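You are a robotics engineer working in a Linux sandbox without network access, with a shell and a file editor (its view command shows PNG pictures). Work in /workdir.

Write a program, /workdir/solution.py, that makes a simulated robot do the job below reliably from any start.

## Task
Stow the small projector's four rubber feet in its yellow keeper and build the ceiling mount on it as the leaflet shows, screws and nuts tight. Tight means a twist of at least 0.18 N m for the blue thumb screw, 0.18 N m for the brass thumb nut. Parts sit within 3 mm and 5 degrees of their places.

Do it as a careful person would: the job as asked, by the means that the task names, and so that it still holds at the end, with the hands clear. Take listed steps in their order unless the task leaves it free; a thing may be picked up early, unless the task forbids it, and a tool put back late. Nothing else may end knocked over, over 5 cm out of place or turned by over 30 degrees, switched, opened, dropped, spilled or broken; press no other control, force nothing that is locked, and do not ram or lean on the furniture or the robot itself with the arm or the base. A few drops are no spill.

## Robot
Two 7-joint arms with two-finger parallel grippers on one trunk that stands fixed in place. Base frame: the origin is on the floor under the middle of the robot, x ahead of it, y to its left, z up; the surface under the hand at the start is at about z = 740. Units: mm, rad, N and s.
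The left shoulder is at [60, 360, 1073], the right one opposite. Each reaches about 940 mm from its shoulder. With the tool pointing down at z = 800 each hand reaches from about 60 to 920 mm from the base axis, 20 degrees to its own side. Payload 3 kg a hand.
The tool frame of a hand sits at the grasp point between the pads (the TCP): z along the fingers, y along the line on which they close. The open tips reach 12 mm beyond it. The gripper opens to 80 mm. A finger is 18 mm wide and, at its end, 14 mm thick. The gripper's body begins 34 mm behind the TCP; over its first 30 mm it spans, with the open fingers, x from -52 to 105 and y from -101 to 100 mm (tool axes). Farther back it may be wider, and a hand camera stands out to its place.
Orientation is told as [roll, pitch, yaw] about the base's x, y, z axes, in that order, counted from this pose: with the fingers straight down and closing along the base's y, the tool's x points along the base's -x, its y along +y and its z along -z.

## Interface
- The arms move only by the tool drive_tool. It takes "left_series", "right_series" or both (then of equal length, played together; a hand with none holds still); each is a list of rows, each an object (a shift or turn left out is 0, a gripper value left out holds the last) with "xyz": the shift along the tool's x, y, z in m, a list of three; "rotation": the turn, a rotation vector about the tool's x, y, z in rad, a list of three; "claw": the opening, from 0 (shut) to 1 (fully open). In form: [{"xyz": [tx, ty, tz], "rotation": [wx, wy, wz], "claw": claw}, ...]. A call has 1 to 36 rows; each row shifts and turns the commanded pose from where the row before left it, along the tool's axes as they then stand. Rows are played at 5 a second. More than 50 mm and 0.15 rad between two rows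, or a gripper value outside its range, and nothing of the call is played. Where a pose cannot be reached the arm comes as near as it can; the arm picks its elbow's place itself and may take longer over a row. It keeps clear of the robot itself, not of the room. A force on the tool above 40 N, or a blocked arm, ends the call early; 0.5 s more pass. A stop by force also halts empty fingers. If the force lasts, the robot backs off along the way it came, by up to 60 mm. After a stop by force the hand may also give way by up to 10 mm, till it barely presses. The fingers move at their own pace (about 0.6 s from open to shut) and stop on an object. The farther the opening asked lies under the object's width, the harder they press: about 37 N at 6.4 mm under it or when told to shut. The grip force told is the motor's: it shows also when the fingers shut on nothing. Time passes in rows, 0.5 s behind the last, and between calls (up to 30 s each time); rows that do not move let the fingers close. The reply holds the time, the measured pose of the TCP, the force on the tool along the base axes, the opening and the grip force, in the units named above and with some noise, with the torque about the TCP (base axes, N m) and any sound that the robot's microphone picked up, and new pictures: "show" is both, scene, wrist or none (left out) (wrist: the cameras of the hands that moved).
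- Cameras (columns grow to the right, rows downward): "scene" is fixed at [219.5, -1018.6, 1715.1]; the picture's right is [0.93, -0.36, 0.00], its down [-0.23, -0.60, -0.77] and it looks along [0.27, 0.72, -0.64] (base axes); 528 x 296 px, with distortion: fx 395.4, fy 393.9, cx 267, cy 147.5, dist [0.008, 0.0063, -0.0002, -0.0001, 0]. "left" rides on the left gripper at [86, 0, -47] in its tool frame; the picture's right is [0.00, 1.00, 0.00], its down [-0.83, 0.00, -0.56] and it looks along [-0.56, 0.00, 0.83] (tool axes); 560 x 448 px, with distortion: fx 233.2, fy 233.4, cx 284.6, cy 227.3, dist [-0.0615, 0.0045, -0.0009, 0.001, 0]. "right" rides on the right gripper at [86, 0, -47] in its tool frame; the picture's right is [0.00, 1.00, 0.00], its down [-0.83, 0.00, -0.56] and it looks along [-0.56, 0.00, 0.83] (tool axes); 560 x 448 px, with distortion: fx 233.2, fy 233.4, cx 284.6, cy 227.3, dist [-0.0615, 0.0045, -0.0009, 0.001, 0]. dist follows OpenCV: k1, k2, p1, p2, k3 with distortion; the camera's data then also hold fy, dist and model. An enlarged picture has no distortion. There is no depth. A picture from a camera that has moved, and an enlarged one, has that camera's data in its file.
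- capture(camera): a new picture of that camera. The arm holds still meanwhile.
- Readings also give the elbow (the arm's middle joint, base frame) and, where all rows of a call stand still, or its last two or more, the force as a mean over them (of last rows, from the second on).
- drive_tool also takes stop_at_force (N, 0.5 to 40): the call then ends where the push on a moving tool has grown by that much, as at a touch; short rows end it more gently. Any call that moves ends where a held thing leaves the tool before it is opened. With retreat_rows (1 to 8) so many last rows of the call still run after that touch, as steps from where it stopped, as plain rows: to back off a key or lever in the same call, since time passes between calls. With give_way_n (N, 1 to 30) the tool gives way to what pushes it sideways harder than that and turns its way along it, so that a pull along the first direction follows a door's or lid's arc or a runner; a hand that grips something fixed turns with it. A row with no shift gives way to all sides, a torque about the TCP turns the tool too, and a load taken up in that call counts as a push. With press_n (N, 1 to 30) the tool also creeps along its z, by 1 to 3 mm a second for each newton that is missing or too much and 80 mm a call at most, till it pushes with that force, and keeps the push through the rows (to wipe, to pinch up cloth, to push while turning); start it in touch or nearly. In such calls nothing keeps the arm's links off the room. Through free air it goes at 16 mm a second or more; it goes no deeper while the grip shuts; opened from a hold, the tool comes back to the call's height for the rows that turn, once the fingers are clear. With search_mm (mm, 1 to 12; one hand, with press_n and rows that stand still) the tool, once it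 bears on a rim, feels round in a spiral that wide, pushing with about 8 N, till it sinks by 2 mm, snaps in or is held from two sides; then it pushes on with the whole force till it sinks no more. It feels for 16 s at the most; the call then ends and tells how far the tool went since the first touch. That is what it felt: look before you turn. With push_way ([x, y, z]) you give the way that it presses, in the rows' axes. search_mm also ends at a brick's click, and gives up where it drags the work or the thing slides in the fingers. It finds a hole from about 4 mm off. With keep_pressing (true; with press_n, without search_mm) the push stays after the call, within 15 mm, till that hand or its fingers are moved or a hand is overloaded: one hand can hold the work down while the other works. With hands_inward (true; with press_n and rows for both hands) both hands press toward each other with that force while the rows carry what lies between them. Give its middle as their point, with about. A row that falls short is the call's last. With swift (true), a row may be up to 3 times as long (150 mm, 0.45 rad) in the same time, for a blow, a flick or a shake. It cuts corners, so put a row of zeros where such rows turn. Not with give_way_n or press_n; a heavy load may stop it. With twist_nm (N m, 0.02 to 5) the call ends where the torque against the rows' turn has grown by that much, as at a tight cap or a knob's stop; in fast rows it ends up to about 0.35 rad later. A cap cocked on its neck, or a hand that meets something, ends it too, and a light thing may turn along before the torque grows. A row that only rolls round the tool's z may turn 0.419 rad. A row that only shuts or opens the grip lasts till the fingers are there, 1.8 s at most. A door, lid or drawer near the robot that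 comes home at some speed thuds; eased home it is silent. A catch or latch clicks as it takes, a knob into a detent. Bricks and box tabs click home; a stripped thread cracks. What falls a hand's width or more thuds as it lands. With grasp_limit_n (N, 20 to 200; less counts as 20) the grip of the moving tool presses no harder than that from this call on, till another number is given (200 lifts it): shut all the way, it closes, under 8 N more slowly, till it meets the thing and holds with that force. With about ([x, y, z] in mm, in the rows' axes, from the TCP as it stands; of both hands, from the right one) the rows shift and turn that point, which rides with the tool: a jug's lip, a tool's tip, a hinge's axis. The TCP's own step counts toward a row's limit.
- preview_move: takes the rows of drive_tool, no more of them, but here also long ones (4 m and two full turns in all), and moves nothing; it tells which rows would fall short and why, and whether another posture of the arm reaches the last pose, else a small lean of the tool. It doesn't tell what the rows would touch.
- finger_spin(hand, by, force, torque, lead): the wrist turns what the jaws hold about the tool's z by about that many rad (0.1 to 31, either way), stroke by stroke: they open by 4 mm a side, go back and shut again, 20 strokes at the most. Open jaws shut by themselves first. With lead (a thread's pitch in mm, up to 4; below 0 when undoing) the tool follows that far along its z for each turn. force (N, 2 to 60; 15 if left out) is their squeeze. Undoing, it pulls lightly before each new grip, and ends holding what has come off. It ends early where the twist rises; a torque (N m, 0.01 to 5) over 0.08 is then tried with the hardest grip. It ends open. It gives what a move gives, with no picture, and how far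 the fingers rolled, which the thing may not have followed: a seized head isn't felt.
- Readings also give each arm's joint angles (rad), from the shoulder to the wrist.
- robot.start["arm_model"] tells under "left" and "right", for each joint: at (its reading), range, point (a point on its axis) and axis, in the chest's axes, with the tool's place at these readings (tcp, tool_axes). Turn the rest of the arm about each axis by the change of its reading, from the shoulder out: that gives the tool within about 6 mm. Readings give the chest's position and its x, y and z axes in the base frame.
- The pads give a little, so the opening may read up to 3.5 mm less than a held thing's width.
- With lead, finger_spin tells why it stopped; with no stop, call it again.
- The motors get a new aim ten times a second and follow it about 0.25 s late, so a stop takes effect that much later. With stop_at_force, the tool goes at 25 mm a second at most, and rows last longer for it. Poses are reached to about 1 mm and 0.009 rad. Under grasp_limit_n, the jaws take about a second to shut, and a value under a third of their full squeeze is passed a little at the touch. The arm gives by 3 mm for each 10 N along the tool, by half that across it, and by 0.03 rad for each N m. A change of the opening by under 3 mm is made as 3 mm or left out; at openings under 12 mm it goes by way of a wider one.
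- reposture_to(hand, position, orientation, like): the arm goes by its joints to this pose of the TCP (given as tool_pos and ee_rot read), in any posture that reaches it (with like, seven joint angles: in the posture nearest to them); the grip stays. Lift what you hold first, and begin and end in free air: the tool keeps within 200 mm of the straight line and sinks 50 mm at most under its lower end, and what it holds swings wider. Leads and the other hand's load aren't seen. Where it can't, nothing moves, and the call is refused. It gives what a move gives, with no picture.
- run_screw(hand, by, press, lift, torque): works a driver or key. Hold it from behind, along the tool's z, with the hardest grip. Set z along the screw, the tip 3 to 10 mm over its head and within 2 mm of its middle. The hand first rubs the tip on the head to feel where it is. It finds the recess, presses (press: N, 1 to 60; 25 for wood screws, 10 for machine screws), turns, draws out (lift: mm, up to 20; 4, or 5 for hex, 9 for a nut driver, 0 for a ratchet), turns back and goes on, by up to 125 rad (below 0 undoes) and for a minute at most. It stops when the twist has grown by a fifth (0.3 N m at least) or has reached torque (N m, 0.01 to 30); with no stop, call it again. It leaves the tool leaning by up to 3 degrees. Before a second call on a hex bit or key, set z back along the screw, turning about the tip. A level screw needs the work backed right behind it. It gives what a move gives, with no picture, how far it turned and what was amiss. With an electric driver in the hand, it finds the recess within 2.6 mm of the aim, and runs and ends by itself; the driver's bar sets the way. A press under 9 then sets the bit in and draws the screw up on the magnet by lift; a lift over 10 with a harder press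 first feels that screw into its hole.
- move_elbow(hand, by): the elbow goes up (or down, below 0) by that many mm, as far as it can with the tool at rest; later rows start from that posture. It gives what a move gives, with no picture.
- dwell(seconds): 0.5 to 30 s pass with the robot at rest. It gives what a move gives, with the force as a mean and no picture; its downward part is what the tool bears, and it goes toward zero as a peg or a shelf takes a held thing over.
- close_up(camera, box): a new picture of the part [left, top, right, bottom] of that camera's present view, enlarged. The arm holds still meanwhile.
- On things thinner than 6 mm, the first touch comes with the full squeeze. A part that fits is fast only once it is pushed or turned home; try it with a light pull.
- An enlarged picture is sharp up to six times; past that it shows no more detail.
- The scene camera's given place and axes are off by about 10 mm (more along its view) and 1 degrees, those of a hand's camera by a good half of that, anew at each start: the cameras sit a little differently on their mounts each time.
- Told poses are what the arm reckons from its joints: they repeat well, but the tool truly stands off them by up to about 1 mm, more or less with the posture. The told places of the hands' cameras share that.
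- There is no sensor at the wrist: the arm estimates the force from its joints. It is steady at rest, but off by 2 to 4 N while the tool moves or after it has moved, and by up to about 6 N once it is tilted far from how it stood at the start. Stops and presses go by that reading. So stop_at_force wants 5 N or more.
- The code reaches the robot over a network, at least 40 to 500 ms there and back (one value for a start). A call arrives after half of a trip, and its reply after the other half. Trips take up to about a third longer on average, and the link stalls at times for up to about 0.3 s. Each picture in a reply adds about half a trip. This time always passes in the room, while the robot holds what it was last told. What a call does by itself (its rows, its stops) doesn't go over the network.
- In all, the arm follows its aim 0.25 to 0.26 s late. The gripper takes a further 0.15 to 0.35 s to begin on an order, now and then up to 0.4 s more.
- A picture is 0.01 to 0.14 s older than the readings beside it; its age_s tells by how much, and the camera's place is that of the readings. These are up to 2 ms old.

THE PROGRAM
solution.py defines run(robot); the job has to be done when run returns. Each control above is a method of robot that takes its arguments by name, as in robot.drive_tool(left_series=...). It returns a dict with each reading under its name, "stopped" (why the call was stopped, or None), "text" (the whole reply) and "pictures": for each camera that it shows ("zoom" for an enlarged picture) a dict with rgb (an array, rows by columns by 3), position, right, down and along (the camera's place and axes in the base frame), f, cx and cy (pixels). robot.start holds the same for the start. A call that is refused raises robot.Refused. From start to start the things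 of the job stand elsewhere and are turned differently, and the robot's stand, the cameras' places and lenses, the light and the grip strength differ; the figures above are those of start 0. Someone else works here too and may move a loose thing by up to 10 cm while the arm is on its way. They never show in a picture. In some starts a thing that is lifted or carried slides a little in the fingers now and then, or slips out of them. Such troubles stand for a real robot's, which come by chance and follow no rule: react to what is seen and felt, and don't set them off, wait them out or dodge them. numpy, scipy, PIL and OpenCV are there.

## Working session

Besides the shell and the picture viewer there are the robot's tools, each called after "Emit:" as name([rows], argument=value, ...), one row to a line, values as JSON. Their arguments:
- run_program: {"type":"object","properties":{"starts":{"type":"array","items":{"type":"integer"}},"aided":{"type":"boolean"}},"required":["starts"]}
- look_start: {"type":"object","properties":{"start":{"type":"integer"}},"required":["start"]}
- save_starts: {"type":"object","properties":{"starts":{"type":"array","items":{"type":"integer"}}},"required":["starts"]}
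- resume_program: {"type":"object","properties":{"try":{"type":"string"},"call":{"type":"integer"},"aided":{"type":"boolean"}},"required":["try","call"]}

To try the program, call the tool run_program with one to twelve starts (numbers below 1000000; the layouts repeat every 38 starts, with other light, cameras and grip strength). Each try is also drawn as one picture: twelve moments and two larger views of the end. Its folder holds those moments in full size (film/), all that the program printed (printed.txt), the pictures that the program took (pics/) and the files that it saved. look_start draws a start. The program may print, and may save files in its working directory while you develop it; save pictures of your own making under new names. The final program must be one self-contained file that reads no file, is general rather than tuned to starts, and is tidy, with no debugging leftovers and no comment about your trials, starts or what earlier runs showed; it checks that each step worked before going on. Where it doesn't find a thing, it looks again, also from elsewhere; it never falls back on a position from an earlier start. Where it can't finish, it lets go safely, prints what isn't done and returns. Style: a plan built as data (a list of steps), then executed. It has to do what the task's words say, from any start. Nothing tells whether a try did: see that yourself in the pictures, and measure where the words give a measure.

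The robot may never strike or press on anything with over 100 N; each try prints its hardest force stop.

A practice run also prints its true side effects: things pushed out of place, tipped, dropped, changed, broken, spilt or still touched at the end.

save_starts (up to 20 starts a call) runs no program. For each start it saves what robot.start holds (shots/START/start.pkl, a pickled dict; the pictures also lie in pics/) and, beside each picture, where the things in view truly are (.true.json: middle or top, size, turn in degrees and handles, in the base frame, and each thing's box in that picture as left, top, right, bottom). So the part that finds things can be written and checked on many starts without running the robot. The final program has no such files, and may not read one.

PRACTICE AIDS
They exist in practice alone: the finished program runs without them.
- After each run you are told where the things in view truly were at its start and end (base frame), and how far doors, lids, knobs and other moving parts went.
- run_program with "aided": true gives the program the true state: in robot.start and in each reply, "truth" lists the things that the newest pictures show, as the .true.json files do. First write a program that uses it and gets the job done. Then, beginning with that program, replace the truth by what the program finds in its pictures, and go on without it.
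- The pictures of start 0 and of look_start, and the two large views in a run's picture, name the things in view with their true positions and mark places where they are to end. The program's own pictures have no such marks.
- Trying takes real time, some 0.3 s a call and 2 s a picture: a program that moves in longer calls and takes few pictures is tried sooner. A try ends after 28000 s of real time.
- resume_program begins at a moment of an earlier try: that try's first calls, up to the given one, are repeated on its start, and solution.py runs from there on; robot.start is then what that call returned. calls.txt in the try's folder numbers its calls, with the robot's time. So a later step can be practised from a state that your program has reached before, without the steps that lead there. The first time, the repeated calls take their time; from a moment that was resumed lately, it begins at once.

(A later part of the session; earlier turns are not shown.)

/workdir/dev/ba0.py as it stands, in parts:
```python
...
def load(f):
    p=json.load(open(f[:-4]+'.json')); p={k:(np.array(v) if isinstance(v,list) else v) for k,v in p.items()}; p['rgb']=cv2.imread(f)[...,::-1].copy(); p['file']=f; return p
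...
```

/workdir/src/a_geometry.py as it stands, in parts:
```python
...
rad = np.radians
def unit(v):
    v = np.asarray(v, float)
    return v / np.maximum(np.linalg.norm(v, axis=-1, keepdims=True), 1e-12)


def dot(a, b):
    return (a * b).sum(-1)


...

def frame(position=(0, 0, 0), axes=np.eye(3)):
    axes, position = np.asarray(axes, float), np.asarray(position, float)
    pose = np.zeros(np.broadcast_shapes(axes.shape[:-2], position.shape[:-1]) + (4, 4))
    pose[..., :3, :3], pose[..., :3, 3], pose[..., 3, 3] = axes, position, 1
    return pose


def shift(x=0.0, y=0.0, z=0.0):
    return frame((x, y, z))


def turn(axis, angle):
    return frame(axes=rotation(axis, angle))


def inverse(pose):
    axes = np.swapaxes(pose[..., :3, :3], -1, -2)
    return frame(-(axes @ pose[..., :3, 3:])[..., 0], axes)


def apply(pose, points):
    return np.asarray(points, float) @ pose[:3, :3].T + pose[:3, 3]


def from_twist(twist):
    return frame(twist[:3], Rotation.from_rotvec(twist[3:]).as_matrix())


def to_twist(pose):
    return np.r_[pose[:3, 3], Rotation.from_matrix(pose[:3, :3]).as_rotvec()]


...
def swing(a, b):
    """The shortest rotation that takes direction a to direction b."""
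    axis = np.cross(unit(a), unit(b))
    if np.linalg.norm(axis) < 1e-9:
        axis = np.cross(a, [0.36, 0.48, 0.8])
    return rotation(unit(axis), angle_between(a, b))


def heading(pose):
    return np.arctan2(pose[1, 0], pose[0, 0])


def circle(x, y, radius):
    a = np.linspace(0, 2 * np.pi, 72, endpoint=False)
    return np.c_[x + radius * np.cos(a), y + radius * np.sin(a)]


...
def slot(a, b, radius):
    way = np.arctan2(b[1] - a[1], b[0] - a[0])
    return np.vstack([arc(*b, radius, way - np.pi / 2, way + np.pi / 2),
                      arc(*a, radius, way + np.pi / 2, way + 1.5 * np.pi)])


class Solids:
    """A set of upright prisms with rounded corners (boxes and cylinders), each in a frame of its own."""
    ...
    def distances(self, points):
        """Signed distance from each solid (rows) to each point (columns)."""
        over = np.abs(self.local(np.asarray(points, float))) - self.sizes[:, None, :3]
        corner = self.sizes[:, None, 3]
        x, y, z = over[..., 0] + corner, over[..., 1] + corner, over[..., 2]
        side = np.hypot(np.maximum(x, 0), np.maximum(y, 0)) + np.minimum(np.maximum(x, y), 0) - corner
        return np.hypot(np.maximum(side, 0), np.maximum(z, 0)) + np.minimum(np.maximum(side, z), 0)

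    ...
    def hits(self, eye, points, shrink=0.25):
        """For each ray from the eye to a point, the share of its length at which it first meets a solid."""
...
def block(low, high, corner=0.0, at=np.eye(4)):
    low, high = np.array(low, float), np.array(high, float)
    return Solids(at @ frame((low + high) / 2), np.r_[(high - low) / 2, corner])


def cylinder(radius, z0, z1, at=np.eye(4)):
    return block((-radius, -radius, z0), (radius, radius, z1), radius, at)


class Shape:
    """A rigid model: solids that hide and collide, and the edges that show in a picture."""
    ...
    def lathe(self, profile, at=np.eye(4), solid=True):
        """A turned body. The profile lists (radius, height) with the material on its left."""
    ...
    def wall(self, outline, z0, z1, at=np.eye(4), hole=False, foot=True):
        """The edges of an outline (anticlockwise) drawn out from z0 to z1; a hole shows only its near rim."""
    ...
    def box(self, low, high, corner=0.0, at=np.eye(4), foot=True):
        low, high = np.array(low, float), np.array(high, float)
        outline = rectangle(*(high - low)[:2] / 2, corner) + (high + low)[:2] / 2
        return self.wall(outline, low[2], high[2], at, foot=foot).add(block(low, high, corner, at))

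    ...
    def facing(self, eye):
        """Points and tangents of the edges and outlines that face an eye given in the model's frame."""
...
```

```bash
cd /workdir
cat > src/c_vision.py <<'E'


# ------------------------------------------------------------------------------------------------ vision

Fit = namedtuple('Fit', 'pose support count information')


class View:
    """An undistorted picture with its camera's pose, and the solids of the hand that took it."""

    def __init__(self, picture, pose, hand=Solids()):
        self.rgb = np.ascontiguousarray(picture['rgb'])
        self.focal, self.centre = picture['f'], np.array([picture['cx'], picture['cy']])
        self.size = np.array(self.rgb.shape[1::-1])
        self.pose, self.hand = pose, hand
        self.cache = {}

    @property
    def eye(self):
        return self.pose[:3, 3]

    def project(self, points):
        local = (np.asarray(points, float) - self.eye) @ self.pose[:3, :3]
        return self.centre + self.focal * local[..., :2] / np.maximum(local[..., 2:], 1.0)

    def ray(self, pixel):
        return unit(self.pose[:3, :3] @ np.r_[(pixel - self.centre) / self.focal, 1])

    def on_level(self, pixel, height):
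        ray = self.ray(pixel)
        return self.eye + ray * (height - self.eye[2]) / min(ray[2], -0.05)

    def scale(self, point):
        """Pixels to the mm at a point."""
        return self.focal / max((point - self.eye) @ self.pose[:3, 2], 20.0)

    def inside(self, pixels, border=3):
        return ((pixels >= border) & (pixels <= self.size - 1 - border)).all(-1)

    def contrast(self, pixels, normals, blur):
        """Relative colour step across the given normals (one for each row of pixels)."""
        if blur not in self.cache:
            image = self.rgb.astype(np.float32)
            light = cv2.GaussianBlur(image.mean(-1), (0, 0), 4 + 2 * blur) + 14
            smooth = cv2.GaussianBlur(image, (0, 0), blur)
            gx, gy = (cv2.Sobel(smooth, -1, *d, scale=np.hypot(blur, 0.9) * 2.5 / 8) for d in ((1, 0), (0, 1)))
            self.cache[blur] = np.dstack([(gx * gx - gy * gy).mean(-1), 2 * (gx * gy).mean(-1)]) / light[..., None] ** 2
        tensor = cv2.remap(self.cache[blur], pixels.astype(np.float32), None, cv2.INTER_LINEAR)
        nx, ny = normals[:, :1], normals[:, 1:]
        return np.sqrt(np.maximum(tensor[..., 0] * (nx * nx - ny * ny) + tensor[..., 1] * 2 * nx * ny, 0))

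    def edges(self, shape, pose, blockers, most=450):
        """The model's edge points and tangents (model frame) that this picture can show."""
        points, tangents = shape.facing(apply(inverse(pose), self.eye))
        world = apply(pose, points)
        keep = np.flatnonzero(self.inside(self.project(world), 5))
        if len(keep) > most:
            keep = keep[np.linspace(0, len(keep) - 1, most).astype(int)]
        if len(keep):
            middle = world[keep].mean(0)
            span = np.linalg.norm(world[keep] - middle, axis=1).max()
            others = blockers + self.hand
            line = middle + np.linspace(0, 1, 24)[:, None] * (self.eye - middle)
            close = others.distances(line).min(1) < span + 12
            others = Solids(others.poses[close], others.sizes[close])
            keep = keep[(shape.solids.moved(pose) + others).hits(self.eye, world[keep]) > 0.999]
        return points[keep], tangents[keep]

    def normals(self, points, tangents):
        pixels = self.project(points)
        way = unit(self.project(points + 0.05 * tangents) - pixels)
        return pixels, np.c_[-way[:, 1], way[:, 0]]

    def match(self, pixels, normals, reach):
        """The likeliest edge within reach (pixels) along each normal: its offset and a weight."""
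        offsets = np.arange(-int(reach) - 2, int(reach) + 3)
        line = pixels[:, None] + offsets[:, None] * normals[:, None]
        aside = 2.0 * normals[:, None, ::-1] * [-1, 1]
        profile = sum(self.contrast(line + k * aside, normals, 1.0) for k in (-1, 0, 1)) / 3
        left, mid, right = profile[:, :-2], profile[:, 1:-1], profile[:, 2:]
        firm = np.clip(mid - 0.02, 0, None) / (mid + 0.09) * ((mid >= left) & (mid > right))
        k = (firm * np.exp(-0.5 * (offsets[1:-1] / (0.8 * reach)) ** 2)).argmax(1)
        left, mid, right, firm = (a[np.arange(len(k)), k] for a in (left, mid, right, firm))
        return offsets[1:-1][k] + np.clip(0.5 * (right - left) / (2 * mid - left - right + 1e-9), -0.5, 0.5), firm

    def best_shift(self, pixels, normals, reach):
        """The shift of a whole set of edge points, up to reach (pixels), that covers the most edges."""
        best, step = np.zeros(2), max(reach / 12, 1.0)
        pixels, normals = pixels[::1 + len(pixels) // 200], normals[::1 + len(pixels) // 200]
        steps = np.arange(-np.ceil(reach / step), np.ceil(reach / step) + 1) * step
        shifts = np.stack(np.meshgrid(steps, steps), -1).reshape(-1, 2)
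        step_up = self.contrast(pixels[:, None] + shifts, normals, 1.0 if step < 1.6 else 2.5)
        score = (step_up / (step_up + 0.12)).mean(0) * (1 - 0.08 * dot(shifts, shifts) / reach ** 2)
        return best + shifts[score.argmax()]


def pixel_rates(view, points, centre):
    """How the pixels of points move with a shift of the body and a turn of it about centre (n x 2 x 6)."""
    axes = view.pose[:3, :3]
    local = (points - view.eye) @ axes
    by_shift = (axes.T[:2] - (local[:, :2] / local[:, 2:])[:, :, None] * axes[:, 2]) * view.focal / local[:, 2:, None]
    return np.dstack([by_shift, np.cross((points - centre)[:, None], by_shift)])


def fit(shape, pose, views, spread, blockers=Solids(), search=0.0, reach=1.5, play=0.25):
    """Fit a model's pose to the edges in some views.

    spread: how far (mm and rad, base axes) the truth may be from the given pose; search: the radius in mm
    of a first search for the whole outline; reach: the radius of the search for each edge; play: how far
    the views may disagree in mm.
    """
    first = pose
    pivot = apply(inverse(pose), np.mean([apply(pose, shape.solids.poses[:, :3, 3].mean(0))], axis=0))
    prior = np.diag(1 / np.asarray(spread, float) ** 2)

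    def moved(pose, twist):
        centre = apply(pose, pivot)
        return frame(centre) @ from_twist(twist) @ frame(-centre) @ pose

    if search:
        matrix, pull = prior[:3, :3] * 0.25, np.zeros(3)
        for view in views:
            points, tangents = view.edges(shape, pose, blockers)
            if len(points) > 12:
                world = apply(pose, points)
                scale = view.scale(world.mean(0))
                found = view.best_shift(*view.normals(world, tangents @ pose[:3, :3].T), search * scale)
                rate = pixel_rates(view, world.mean(0)[None], world.mean(0))[0, :, :3]
                weight = 1 / (1 + 0.3 * scale) ** 2
                matrix, pull = matrix + weight * rate.T @ rate, pull + weight * rate.T @ found
        pose = frame(np.linalg.solve(matrix, pull)) @ pose

    drift = np.zeros((len(views), 3))
    size = 6 + drift.size
    for stage, share in enumerate((1.0, 0.7, 0.45, 0.25, 0.1, 0.0)):
        if stage in (0, 2, 4):
            seen = [view.edges(shape, frame(d) @ pose, blockers) for view, d in zip(views, drift)]
        centre = apply(pose, pivot)
        rates, offsets, weights, widths = [], [], [], []
        for k, (view, (points, tangents)) in enumerate(zip(views, seen)):
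            if len(points) > 5:
                world = apply(pose, points) + drift[k]
                pixels, normals = view.normals(world, tangents @ pose[:3, :3].T)
                width = max(reach * share * view.scale(centre), 2.0 + 1.5 * share)
                offset, weight = view.match(pixels, normals, width)
                rate = np.zeros((len(world), size))
                rate[:, :6] = np.einsum('ni,nij->nj', normals, pixel_rates(view, world, centre))
                rate[:, 6 + 3 * k:9 + 3 * k] = rate[:, :3]
                rates.append(rate), offsets.append(offset), weights.append(weight)
                widths.append(np.full(len(world), width))
        if not rates:
            return Fit(first, 0.0, 0, prior)
        rates, offsets, weights, widths = (np.concatenate(a) for a in (rates, offsets, weights, widths))
        held = np.diag(np.r_[np.diag(prior), np.full(drift.size, 1 / play ** 2)])
        gone = np.r_[centre - apply(first, pivot), to_twist(pose @ inverse(first))[3:], drift.ravel()]
        step = np.zeros(size)
        for soft in (0.6, 0.45, 0.35, 0.3):
            trust = weights / (1 + ((offsets - rates @ step) / (soft * widths)) ** 2) ** 2 / (1 + (widths / 3) ** 2)
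            matrix = rates.T @ (rates * trust[:, None]) + held
            step = np.linalg.solve(matrix, rates.T @ (trust * offsets) - held @ gone)
        pose, drift = moved(pose, step[:6]), drift + step[6:].reshape(-1, 3)
    support = np.mean(np.minimum(weights / 0.5, 1) * np.exp(-0.5 * ((offsets - rates @ step) / 1.1) ** 2))
    return Fit(pose, support, len(offsets), np.linalg.inv(np.linalg.inv(matrix)[:6, :6]))
E
cat > dev/env.py <<'E'
import glob,pickle,sys,json,os,time
os.environ.setdefault('OPENBLAS_NUM_THREADS','1')
for _f in sorted(glob.glob('/workdir/src/*.py')): exec(compile(open(_f).read(),_f,'exec'))
np.set_printoptions(precision=2,suppress=True,linewidth=170)
def draw(view,items,blockers=None,gamma=0.7,size=None):
    im=(255*(view.rgb/255.)**gamma).astype(np.uint8).copy()
    for k,(sh,po) in enumerate(items):
        p,t=view.edges(sh,po,blockers or Solids(),most=1500)
        for u in view.project(apply(po,p)): cv2.circle(im,tuple(np.round(u*16).astype(int)),12,[(0,255,0),(255,0,255),(0,255,255)][k%3],-1,cv2.LINE_AA,4)
    return im
def sheet(ims,out,cols=3,scale=1.0,rot=True,labels=None):
    w,h=int(560*scale),int(448*scale); o=[]
    for k,m in enumerate(ims):
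        m=cv2.resize(m[::-1,::-1] if rot else m,(w,h),interpolation=cv2.INTER_AREA).copy()
        if labels: cv2.putText(m,str(labels[k]),(3,14),0,0.45,(255,255,0),1,cv2.LINE_AA)
        o.append(m)
    while len(o)%cols: o.append(o[0]*0)
    cv2.imwrite(out,np.vstack([np.hstack(o[i:i+cols]) for i in range(0,len(o),cols)])[...,::-1])
def camT(p):
    T=np.eye(4); u,_,v=np.linalg.svd(np.array([p['right'],p['down'],p['along']]).T); T[:3,:3]=u@v; T[:3,3]=p['position']; return T
E
cat > dev/meas.py <<'E'
exec(open('/workdir/dev/env.py').read())
RAW=pickle.load(open('/workdir/runs/008_start0/views.pkl','rb'))
if os.path.exists('/workdir/dev/M0.pkl'): MOUNTS=pickle.load(open('/workdir/dev/M0.pkl','rb'))
else:
    x=pickle.load(open('/workdir/dev/D0.pkl','rb')); MOUNTS={}
    for h,d in (('right',x[:6]),('left',x[6:])):
        t,hh,(P,R),p=[r for r in RAW if r[1]==h][0]; MOUNTS[h]=inverse(frame(P,R))@camT(p)@from_twist(d)
def handsolids(g=80):
    return sum([block((-9,min(s*g/2,s*(g/2+14)),-6),(9,max(s*g/2,s*(g/2+14)),12.2))+block((-10.5,min(s*(g/2+8),s*(g/2+26)),-34),(10.5,max(s*(g/2+8),s*(g/2+26)),-6)) for s in(-1,1)],block((-25,-100,-90),(25,100,-34)))
def views(*tags,hand=None):
    o=[]
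    for t,h,(P,R),p in RAW:
        if t in tags and hand in(None,h):
            v=View(p,frame(P,R)@MOUNTS[h],handsolids().moved(frame(P,R))); v.tool=frame(P,R); v.h=h; v.told=camT(p); o.append(v)
    return o
def pfit(build,par,T,V,fixed=(),spread=(5,5,5,.1,.1,.1),search=3,reach=1.5,out=None,rounds=(1.2,0.8,0.5,0.3,0.2,0.2),blockers=Solids(),play=0.3):
    par=dict(par); keys=[k for k in par if k not in fixed]
    T=fit(build(**par),T,V,spread,blockers,search=search,reach=reach,play=1.0).pose
    dr=np.zeros((len(V),3))
    for rr in rounds:
        sh=build(**par); shs=[build(**{**par,k:par[k]+1e-4}) for k in keys]; A=[];b=[];w=[];W=[]
        n=6+len(keys)+3*len(V); c=T[:3,3]
        for i,v in enumerate(V):
            Ti=frame(dr[i])@T; eye=apply(inverse(Ti),v.eye); p,t=sh.facing(eye); wp=apply(Ti,p)
            ok=v.inside(v.project(wp),5)&((sh.solids.moved(Ti)+v.hand+blockers).hits(v.eye,wp)>0.999)
            if ok.sum()<6: continue
            px,nn=v.normals(wp[ok],t[ok]@Ti[:3,:3].T); wd=max(2.5,rr*v.scale(wp[ok].mean(0))); o,f=v.match(px,nn,wd)
            J=np.zeros((ok.sum(),n)); J[:,:6]=np.einsum('ni,nij->nj',nn,pixel_rates(v,wp[ok],c)); J[:,6+len(keys)+3*i:][:,:3]=J[:,:3]
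            for j,s2 in enumerate(shs):
                p2=s2.facing(eye)[0]
                if len(p2)==len(p): J[:,6+j]=np.clip(dot(v.project(apply(Ti,p2[ok]))-px,nn)/1e-4,-40,40)
            A.append(J);b.append(o);w.append(f);W.append(np.full(len(o),wd))
        A,b,w,W=map(np.concatenate,(A,b,w,W)); H=np.diag(np.r_[1/np.array(spread)**2,np.ones(len(keys))*.5,np.full(3*len(V),1/play**2)*3]); g=np.r_[np.zeros(6+len(keys)),dr.ravel()]; x=np.zeros(n)
        for so in(.8,.6,.45,.35):
            tr=w/(1+((b-A@x)/(so*W))**2)**2; x=np.linalg.solve(A.T@(A*tr[:,None])+H,A.T@(tr*b)-H@g)
        T=frame(c)@from_twist(x[:6])@frame(-c)@T; dr+=x[6+len(keys):].reshape(-1,3)
        for j,k in enumerate(keys): par[k]+=x[6+j]
    print({k:round(float(v),2) for k,v in par.items()},'pos',T[:3,3],'zaxis',T[:3,2].round(3),'yaw %.1f'%np.degrees(heading(T)),'res %.2f'%np.median(abs(b)),'drift',abs(dr).max(0))
    ims=[draw(v,[(build(**par),frame(d)@T)]) for v,d in zip(V,dr)]
    return par,T,ims
E
cat > dev/m1.py <<'E'
exec(open('/workdir/dev/meas.py').read())
def keeper(hx=66.,hy=13.,pitch=35.,ro=12.,ri=9.5,h=5.,t=1.5):
    s=Shape(1.5).box((-hx,-hy,-t),(hx,hy,0),foot=False)
    for k in range(4): s.lathe([(ro,0),(ro,h),(ri,h),(ri,0)],shift((k-1.5)*pitch+1e-3))
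    return s
if __name__=='__main__':
    V=views('keeper')
    par,T,ims=pfit(keeper,dict(hx=66.,hy=13.,pitch=35.,ro=12.,ri=9.5,h=5.),shift(671,88,824)@turn(Z,rad(-179)),V,search=10,reach=3,rounds=(3,2,2,1,1,.5,.5,.3),play=1)
    sheet(ims[:6],'/workdir/m1.png')
E
python3 dev/m1.py
```

```text
{'hx': 69.06, 'hy': 13.09, 'pitch': 36.03, 'ro': 11.9, 'ri': 9.67, 'h': 5.66} pos [671.32  87.04 822.43] zaxis [-0.  0.  1.] yaw -179.3 res 0.23 drift [0.97 0.68 0.47]
```

View /workdir/m1.png

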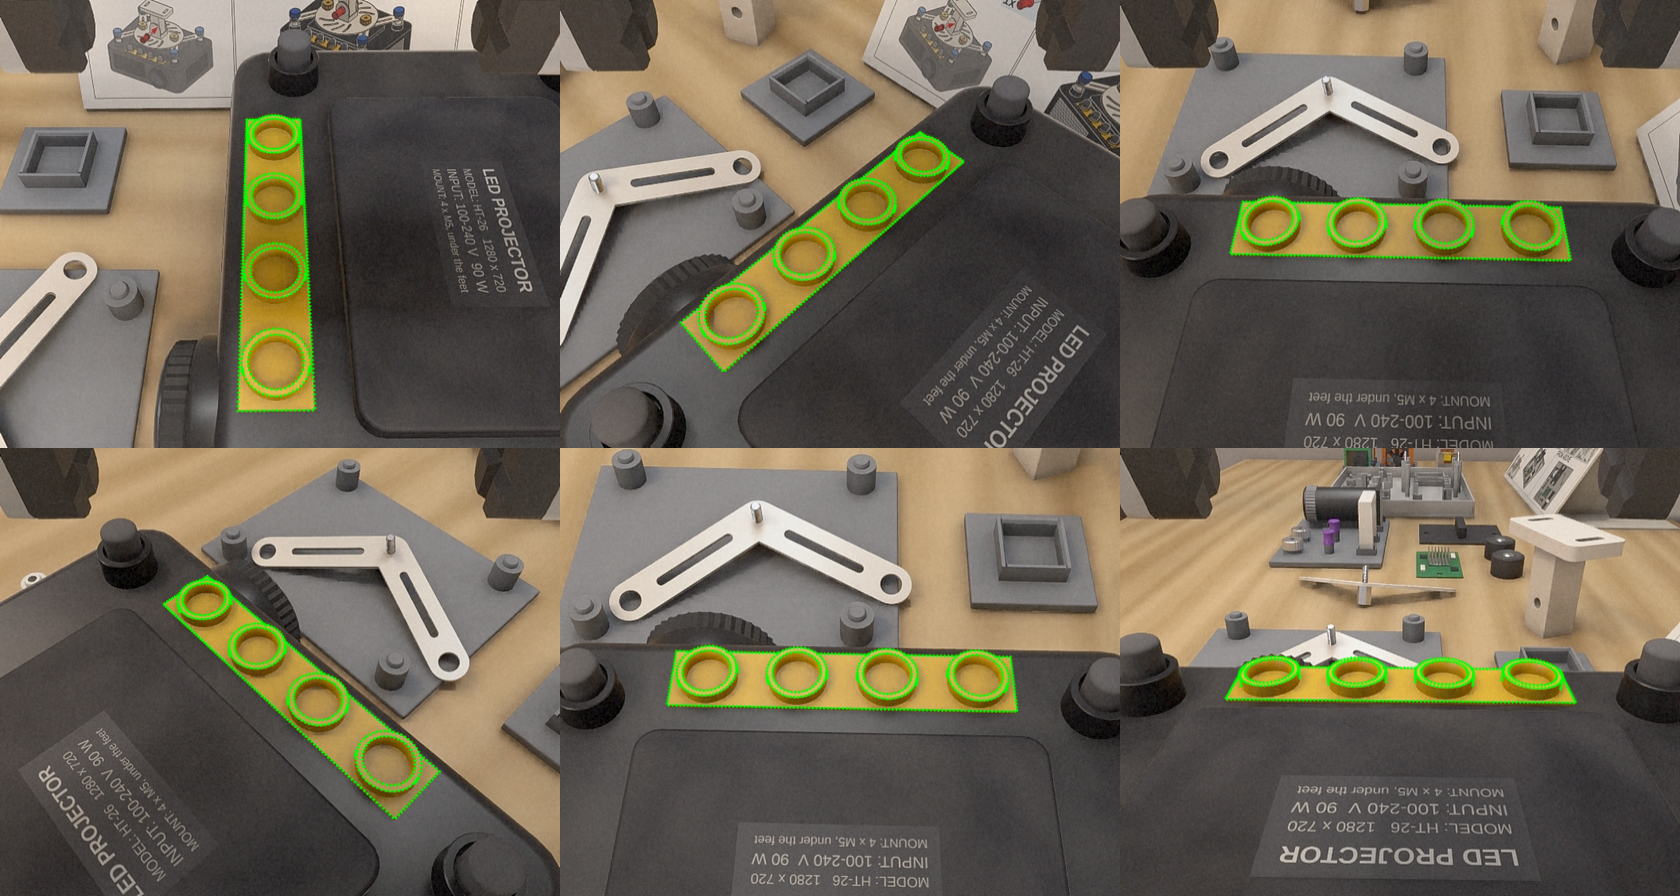

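```bash
cd /workdir; cat > dev/m2.py <<'E'
exec(open('/workdir/dev/meas.py').read())
def keeper(hx=69.,hy=13.,pitch=36.,ro=12.,ri=9.6,h=5.5,t=.5):
    s=Shape(1.5).box((-hx,-hy,-t),(hx,hy,0),foot=False)
    for k in range(4): s.lathe([(ro,0),(ro,h),(ri,h),(ri,0)],shift((k-1.5)*pitch+1e-3))
    return s
K=keeper(); T0=shift(671.3,87,822.4)@turn(Z,rad(-179.3))
for h in('right','left'):
    V=views('keeper',hand=h); F=[fit(K,T0,[v],[5,5,5,.1,.1,.1],search=3,play=.01) for v in V]
    for mode in('told','tool'):
        B=[v.told if mode=='told' else v.tool for v in V]; C=[inverse(v.pose)@f.pose for v,f in zip(V,F)]
        M0=inverse(B[0])@V[0].pose
        def err(x):
            W=frame(x[6:9])@T0@from_twist(np.r_[0,0,0,x[9:]]); o=[]
            for b,c in zip(B,C):
                e=b@M0@from_twist(x[:6])@c; o.append(np.r_[e[:3,3]-W[:3,3],to_twist(e@inverse(W))[3:]])
            return np.array(o)
        L=[np.linalg.inv(np.linalg.cholesky(np.linalg.inv(f.information)+np.diag([.2**2]*3+[.001**2]*3))) for f in F]
        x=least_squares(lambda x:np.concatenate([l@e for l,e in zip(L,err(x))]),np.zeros(12)).x
        print(h,mode,x*([1,1,1,1e3,1e3,1e3]*2),'rms',(err(x)**2).mean(0)**.5*[1,1,1,1e3,1e3,1e3])
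    print(err(x)*[1,1,1,1e3,1e3,1e3]); print([round(f.support,2) for f in F], np.diag(np.linalg.inv(F[0].information))**.5*[1,1,1,1e3,1e3,1e3])
    NEW=globals().get('NEW',{}); NEW[h]=M0@from_twist(x[:6]); print(NEW[h][:3,3])
pickle.dump(NEW,open('/workdir/dev/M0.pkl','wb'))
E
python3 dev/m2.py
```

```text
right told [ 0.12  0.05  0.66  2.81  0.75  3.93 -0.01  0.64 -0.44 -2.69 -2.41 -2.75] rms [0.16 0.11 0.15 2.81 1.02 1.24]
right tool [-0.91 -0.4   0.42 -0.07  1.04 -0.72 -0.1  -0.2  -0.49 -1.89  0.7   1.28] rms [0.08 0.17 0.16 2.9  1.09 1.35]
[[ 0.06 -0.05  0.06  1.76 -0.06 -0.18]
 [ 0.   -0.04 -0.11 -0.31  0.51  0.58]
 [-0.02 -0.18 -0.06 -3.27 -0.95 -1.02]
 [-0.18  0.31 -0.36  4.13  2.34  1.86]
 [-0.07 -0.1   0.12 -2.62 -0.38 -0.09]
 [ 0.08 -0.17  0.12  3.35 -0.93 -3.02]
 [-0.01  0.23  0.14 -0.91 -0.24  0.15]
 [-0.06 -0.01  0.02 -4.18  1.32 -0.78]]
[np.float64(0.85), np.float64(0.88), np.float64(0.88), np.float64(0.87), np.float64(0.89), np.float64(0.88), np.float64(0.84), np.float64(0.87)] [0.21 0.04 0.37 9.9  3.89 0.99]
[ 88.75   1.04 -55.12]
left told [ 0.91  1.38  0.67  5.31 -1.87 -0.89  0.43  0.73  0.31  3.13 -2.02  0.45] rms [0.1  0.11 0.23 6.2  2.77 1.86]
left tool [ 0.36  0.37  0.84  3.72 -3.97 -0.17  0.2  -0.19 -0.31  4.23  0.22 -1.19] rms [0.09 0.11 0.2  6.2  2.48 1.93]
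[[-0.01  0.09 -0.1   3.71  0.58  0.06]
 [ 0.08  0.07  0.07 -1.46  2.28 -0.72]
 [ 0.14  0.   -0.    3.11 -3.16  2.77]
 [-0.08  0.04  0.24 11.32 -4.91  2.51]
 [-0.04  0.16  0.12  4.13 -2.15  2.31]
 [-0.14  0.1  -0.08 -9.96 -0.88  1.71]
 [-0.05  0.05  0.4   1.29 -1.24 -0.27]
 [ 0.06 -0.21 -0.23  6.02 -1.64 -2.64]]
[np.float64(0.82), np.float64(0.86), np.float64(0.86), np.float64(0.86), np.float64(0.88), np.float64(0.85), np.float64(0.84), np.float64(0.9)] [0.21 0.04 0.35 9.46 3.62 0.96]
[ 89.75   0.66 -42.22]
```

```bash
cd /workdir
cat > dev/m3.py <<'E'
exec(open('/workdir/dev/meas.py').read())
I=[]
def spacer(r=8.5,h=15.,r1=5.5,r2=4.8,H=18.,b=3.): return Shape(1.0).lathe([(b,1),(b,0),(r,0),(r,h),(r1,h),(r2,H),(b,H),(b,H-1)])
p,T,im=pfit(spacer,dict(r=8.5,h=15.,r1=5.5,r2=4.8,H=18.,b=3.),shift(472,47,740),views('spacer'),spread=(5,5,5,.001,.001,.001)); I+=im[:1]+im[2:]
def screw(rs=2.4,L=23.,rf=8.,hf=2.,rn=5.,h0=6.,h1=18.,R=12.8): return Shape(1.0).lathe([(0,-L),(rs-.5,-L),(rs,-L+.9),(rs,0),(rf,0),(rf,hf),(rn,hf),(rn,h0),(R-.6,h0),(R,h0+.8),(R,h1-.8),(R-.6,h1),(0,h1)])
ax=np.array([-np.cos(rad(-24)),-np.sin(rad(-24)),0])
p,T,im=pfit(screw,dict(rs=2.4,L=23.,rf=8.,hf=2.,rn=5.,h0=6.,h1=18.,R=12.8),frame(np.array([478,-122,753])+2.5*ax,swing(Z,ax)),views('screw')); I+=im[:2]
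def nut(R=12.8,h0=4.,h1=14.,rc=8.,b=3.): return Shape(1.0).lathe([(b,1),(b,0),(rc,0),(rc,h0),(R-.6,h0),(R,h0+.7),(R,h1-.7),(R-.6,h1),(b,h1),(b,h1-1)])
V=views('nut'); sheet([v.rgb for v in V+views('nut2')],'/workdir/m2.png',scale=.6)
def pin(r=3.8,L=46.,rt=2.5,lt=4.,R=8.5,H=30.,w=7.3): return Shape(1.0).lathe([(0,-L),(rt,-L),(r,-L+lt),(r,0),(R,0),(R,3),(w,7),(w,H-8),(R,H-4),(R,H-1),(R-1,H),(0,H)])
p,T,im=pfit(pin,dict(r=3.8,L=46.,rt=2.5,lt=4.,R=8.5,H=30.,w=7.3),frame([543,-337,764],swing(Z,-X)),views('pin')); I+=im[:2]
def sock(ro=12.,ri=9.5,z0=-12.,rf=8.,H=12.):
    return Shape(1.0).lathe([(ro+1,z0),(ro,z0),(ro,0),(ri,0),(ri,-1)]).lathe([(rf,-1),(rf,H-1.5),(rf-.4,H-.4),(rf-1.5,H),(0,H)])
p,T,im=pfit(sock,dict(ro=12.,ri=9.5,z0=-12.,rf=8.,H=12.),shift(573.3,-68.5,834),views('socket'),spread=(5,5,5,.001,.001,.001)); I+=im[:1]+im[2:]
def post(a=44.,b=25.,c=6.,t=10.,s=14.,H=88.,hz=22.,hr=4.5,sx=32.,sy=9.,sr=4.):
    S=Shape(2).box((-a,-b,H-t),(a,b,H),c).box((-s,-s,0),(s,s,H-t))
    for k in(-1,1):
        S.wall(slot((k*sx,-sy),(k*sx,sy),sr),H-t,H,hole=True)
    return S.wall(circle(0,0,hr),-s,s,shift(z=hz)@turn(X,np.pi/2),hole=True)
p,T,im=pfit(post,dict(a=44.,b=25.,c=6.,t=10.,s=14.,H=88.,hz=22.,hr=4.5,sx=32.,sy=9.,sr=4.),shift(795,316,740)@turn(Z,rad(-68)),views('post'),rounds=(4,3,3,2,2,1,1,.5,.3,.3),spread=(5,5,5,.001,.001,.1)); I+=im
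sheet(I,'/workdir/m1.png',4,.8)
E
python3 dev/m3.py
```

```text
{'r': 8.4, 'h': 15.09, 'r1': 6.01, 'r2': 4.75, 'H': 17.62, 'b': 2.96} pos [473.28  46.89 739.62] zaxis [-0. -0.  1.] yaw -0.0 res 0.94 drift [0.03 0.05 0.05]
{'rs': 2.4, 'L': 21.98, 'rf': 8.46, 'hf': 2.06, 'rn': 4.9, 'h0': 6.92, 'h1': 18.9, 'R': 12.86} pos [ 476.36 -121.14  753.15] zaxis [-0.92  0.4  -0.01] yaw 66.9 res 0.72 drift [0.11 0.35 0.04]
{'r': 3.55, 'L': 46.11, 'rt': 1.71, 'lt': 4.03, 'R': 8.96, 'H': 29.97, 'w': 7.42} pos [ 542.58 -336.95  764.7 ] zaxis [-1.    0.   -0.02] yaw 145.2 res 0.64 drift [0.07 0.16 0.03]
{'ro': 12.1, 'ri': 9.65, 'z0': -12.0, 'rf': 8.17, 'H': 10.72} pos [571.56 -68.98 836.66] zaxis [0. 0. 1.] yaw -0.0 res 1.19 drift [0.07 0.09 0.01]
{'a': 44.99, 'b': 24.99, 'c': 7.13, 't': 10.94, 's': 14.8, 'H': 87.46, 'hz': 22.07, 'hr': -0.0, 'sx': 31.97, 'sy': 8.91, 'sr': 3.5} pos [794.58 316.11 740.81] zaxis [-0.  0.  1.] yaw -68.3 res 0.17 drift [0.07 0.29 0.19]
```

View /workdir/m1.png

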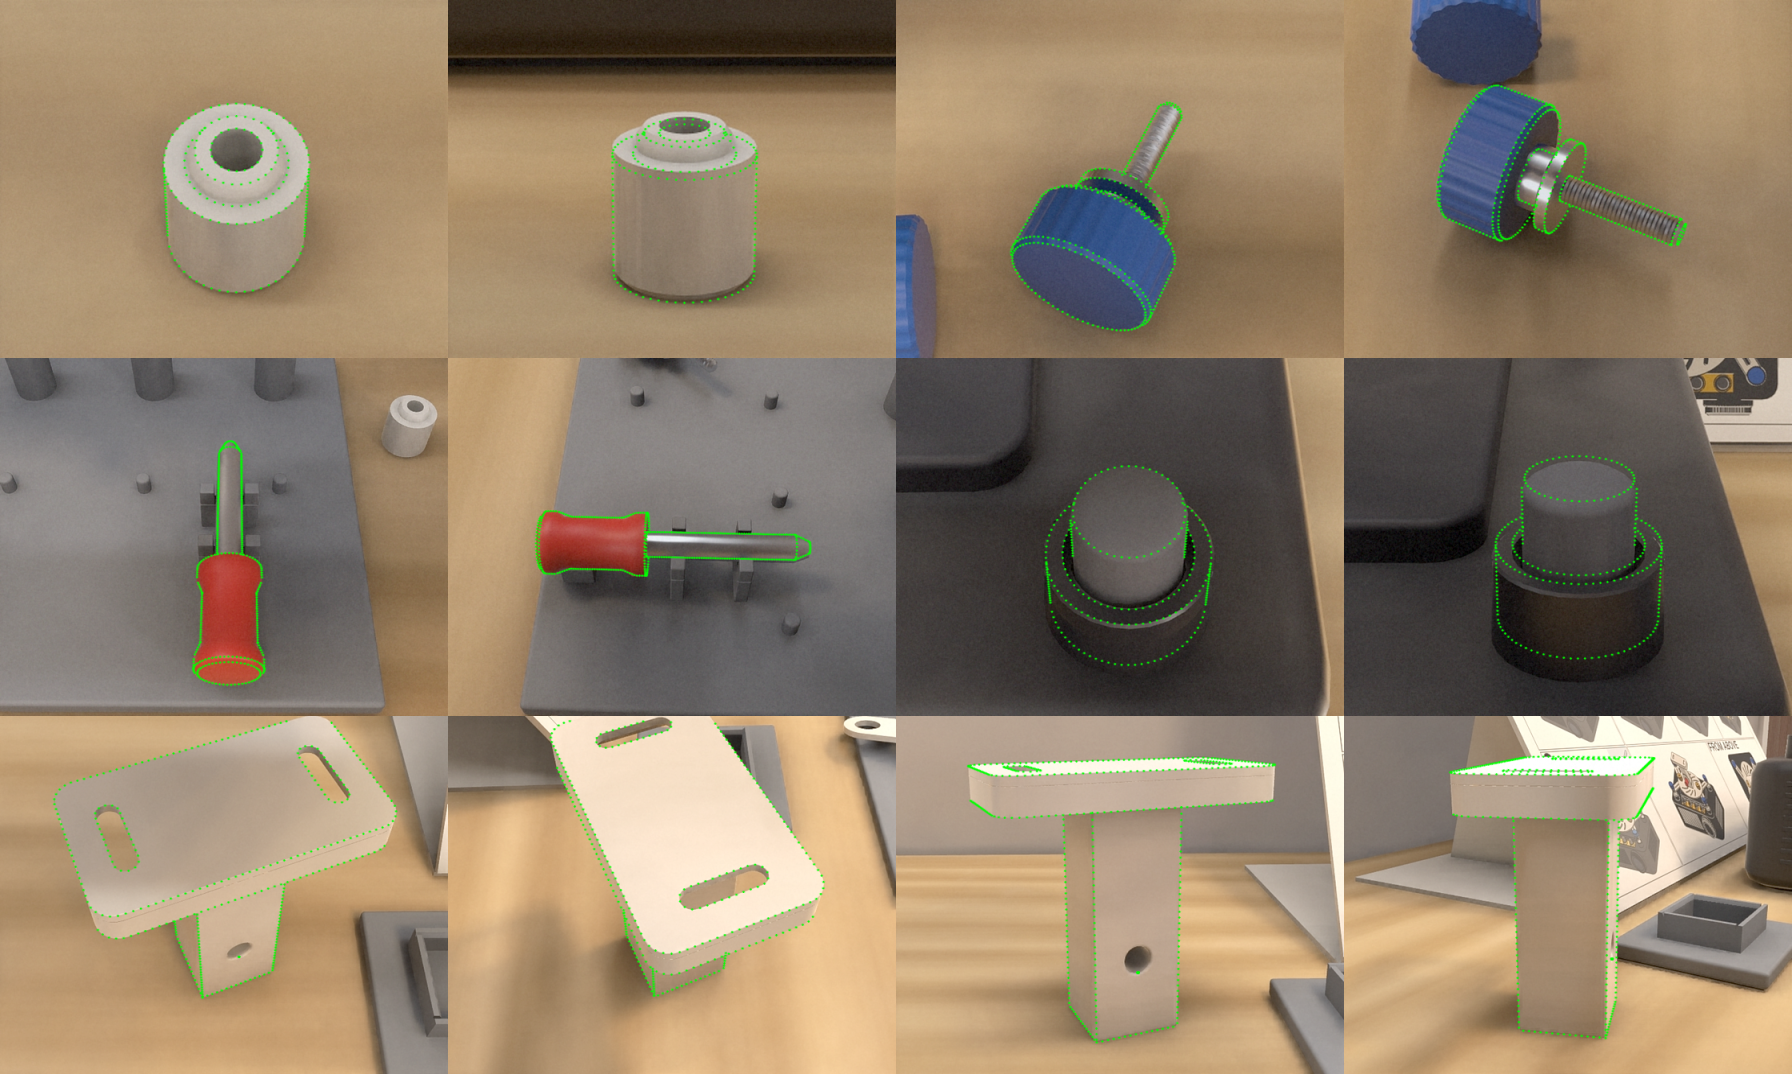

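View /workdir/m2.png

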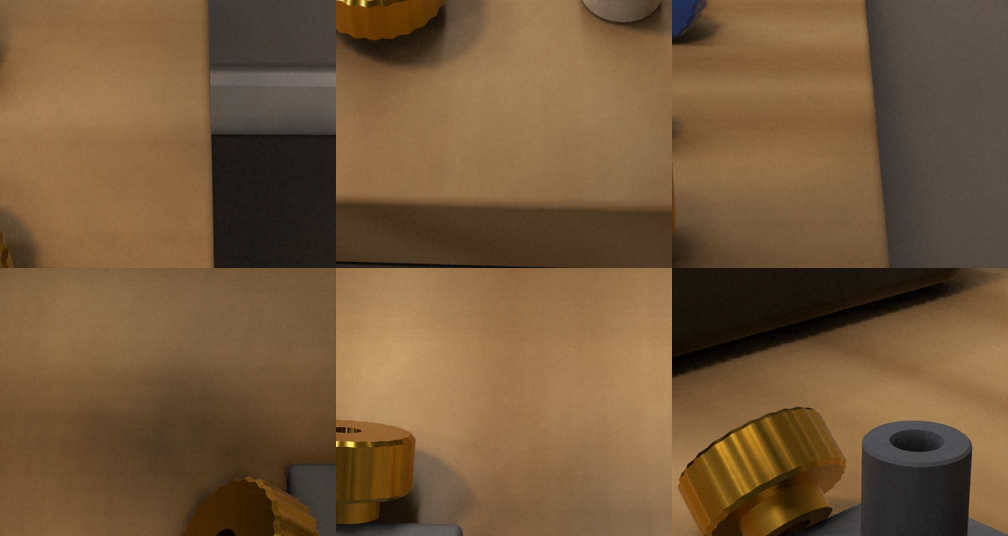

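```bash
cd /workdir
cat > dev/m4.py <<'E'
exec(open('/workdir/dev/meas.py').read())
I=[]
def spacer(r=8.4,h=15.,r1=5.6,r2=4.8,H=18.,b=3.,c=.8): return Shape(1.0).lathe([(b,1),(b,0),(r-c,0),(r,c),(r,h),(r1,h),(r2,H),(b,H),(b,H-1)])
p,T,im=pfit(spacer,dict(r=8.4,h=15.,r1=5.6,r2=4.8,H=18.,b=3.,c=.8),shift(472.3,46.9,740.2),views('spacer'),spread=(5,5,5,.001,.001,.001),search=0,reach=.6,rounds=(.7,.5,.4,.3,.2)); I+=im[:1]+im[2:]
def sock(ro=12.5,c=.6,ri=9.6,z0=-12.,rf=8.2,H=12.):
    return Shape(1.0).lathe([(ro+1,z0),(ro,z0),(ro,-c),(ro-c,0),(ri,0),(ri,-1)]).lathe([(rf,-1),(rf,H-1.5),(rf-.4,H-.4),(rf-1.5,H),(0,H)])
p,T,im=pfit(sock,dict(ro=12.5,c=.6,ri=9.6,z0=-12.,rf=8.2,H=12.),shift(573.3,-69,834.3),views('socket'),spread=(5,5,5,.001,.001,.001),search=0,reach=.7,rounds=(.7,.5,.4,.3,.2)); I+=im[:1]+im[2:]
def arm(ax=45.,ay=72.,w=11.,t=3.,hr=6.,s0=.25,s1=.78,sr=3.,st=2.6,sh=16.,bx=5.,by=5.,bz=17.):
    a=np.arctan2(ay,ax); e=np.array([ax,ay]); S=Shape(1.5)
    out=np.vstack([arc(ax,-ay,w,-a-np.pi/2,-a+np.pi/2),[[w/np.sin(a),0]],arc(ax,ay,w,a-np.pi/2,a+np.pi/2),arc(0,0,w,a+np.pi/2,1.5*np.pi-a)])
    S.wall(out,-t,0)
    for k in(-1,1):
        E=e*[1,k]; S.wall(circle(*E,hr),-t,0,hole=True).wall(slot(E*s0,E*s1,sr),-t,0,hole=True).add(block((-w,-w,-t),(np.hypot(ax,ay)+w,w,0),w,turn(Z,k*a)))
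    S.lathe([(st,0),(st,sh-.8),(st-.6,sh),(0,sh)]).box((-bx,-by,-bz-t),(bx,by,-t))
    return S
V=views('arm'); P0=dict(ax=45.,ay=72.,w=11.,t=3.,hr=6.,s0=.25,s1=.78,sr=3.,st=2.6,sh=16.,bx=5.,by=5.,bz=17.)
T0=shift(633,389,752)@turn(Z,rad(80))@turn(Y,rad(19))@shift(-22.5,0,2)
p,T,im=pfit(arm,P0,T0,V,search=8,reach=3,rounds=(3,3,2,2,1,1,.5,.3,.3)); I+=[im[0],im[2],im[3]]
def disc(R=75.,t=3.,hx=55.,hr=4.,cw=18.,yi=15.5,yo=18.5,hz=22.,cz=27.,ph=4.2,wx=15.5,wh=10.):
    S=Shape(2).lathe([(0,-t),(R,-t),(R,0),(0,0)])
    for k in(-1,1):
        S.wall(circle(k*hx,0,hr),-t,0,hole=True)
        at=turn(Z,np.pi/2*(k+1))@turn(X,np.pi/2)
        S.wall(np.vstack([[[-cw,0],[cw,0]],arc(0,cz,cw,0,np.pi)]),yi,yo,at).wall(circle(0,hz,ph),yi,yo,at,hole=True).add(block((-cw,0,yi),(cw,cz,yo),0,at),cylinder(cw,yi,yo,at@shift(y=cz)))
        S.box((wx,-yi,0),(cw,yi,wh),at=turn(Z,np.pi/2*(k+1)))
    return S
p,T,im=pfit(disc,dict(R=75.,t=3.,hx=55.,hr=4.,cw=18.,yi=15.5,yo=18.5,hz=22.,cz=27.,ph=4.2,wx=15.5,wh=10.),shift(770,-322,743)@turn(Z,rad(5)),views('disc'),search=3,reach=2,rounds=(2,2,2,1,1,.5,.3,.3)); I+=[im[0],im[1],im[3]]
def post(s=15.,hz=25.,hr=4.5,a=45.,b=25.,c=7.,t=11.,H=88.,sx=32.,sy=9.,sr=3.5):
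    S=Shape(2).box((-a,-b,H-t),(a,b,H),c).box((-s,-s,0),(s,s,H-t))
    for k in(-1,1):
        S.wall(slot((k*sx,-sy),(k*sx,sy),sr),H-t,H,hole=True)
    return S.wall(circle(0,0,hr),-s,s,shift(z=hz)@turn(X,np.pi/2),hole=True)
p,T,im=pfit(post,dict(s=15.,hz=27.,hr=4.5,H=88.),shift(794.6,316,740.3)@turn(Z,rad(-68.3)),views('post'),rounds=(1,1,.5,.3,.3),spread=(5,5,5,.001,.001,.1))
sheet(I,'/workdir/m1.png',4,.8)
E
python3 dev/m4.py
```

```text
{'r': 8.31, 'h': 17.0, 'r1': 5.62, 'r2': 4.7, 'H': 19.5, 'b': 2.92, 'c': 2.02} pos [471.74  46.79 739.27] zaxis [ 0. -0.  1.] yaw 0.0 res 0.18 drift [0.32 0.17 0.12]
{'ro': 12.66, 'c': 0.42, 'ri': 9.37, 'z0': -11.16, 'rf': 8.25, 'H': 11.26} pos [572.73 -69.01 835.09] zaxis [-0.  0.  1.] yaw -0.0 res 1.19 drift [0.08 0.11 0.06]
{'ax': 43.94, 'ay': 71.91, 'w': 11.53, 't': 2.84, 'hr': 6.02, 's0': 0.24, 's1': 0.75, 'sr': 2.59, 'st': 2.96, 'sh': 15.45, 'bx': 4.77, 'by': 7.21, 'bz': 19.55} pos [629.94 369.13 761.5 ] zaxis [0.06 0.33 0.94] yaw 79.6 res 0.19 drift [0.23 0.09 0.08]
{'R': 74.88, 't': 3.74, 'hx': 55.98, 'hr': 4.33, 'cw': 18.47, 'yi': 15.73, 'yo': 18.63, 'hz': 24.14, 'cz': 27.17, 'ph': 1.98, 'wx': 16.68, 'wh': 12.26} pos [ 770.2  -321.74  742.64] zaxis [-0. -0.  1.] yaw 4.7 res 0.15 drift [0.05 0.13 0.19]
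{'s': 14.8, 'hz': 26.72, 'hr': 4.62, 'H': 87.53} pos [794.63 316.07 740.71] zaxis [-0.  0.  1.] yaw -68.2 res 0.19 drift [0.05 0.33 0.22]
```

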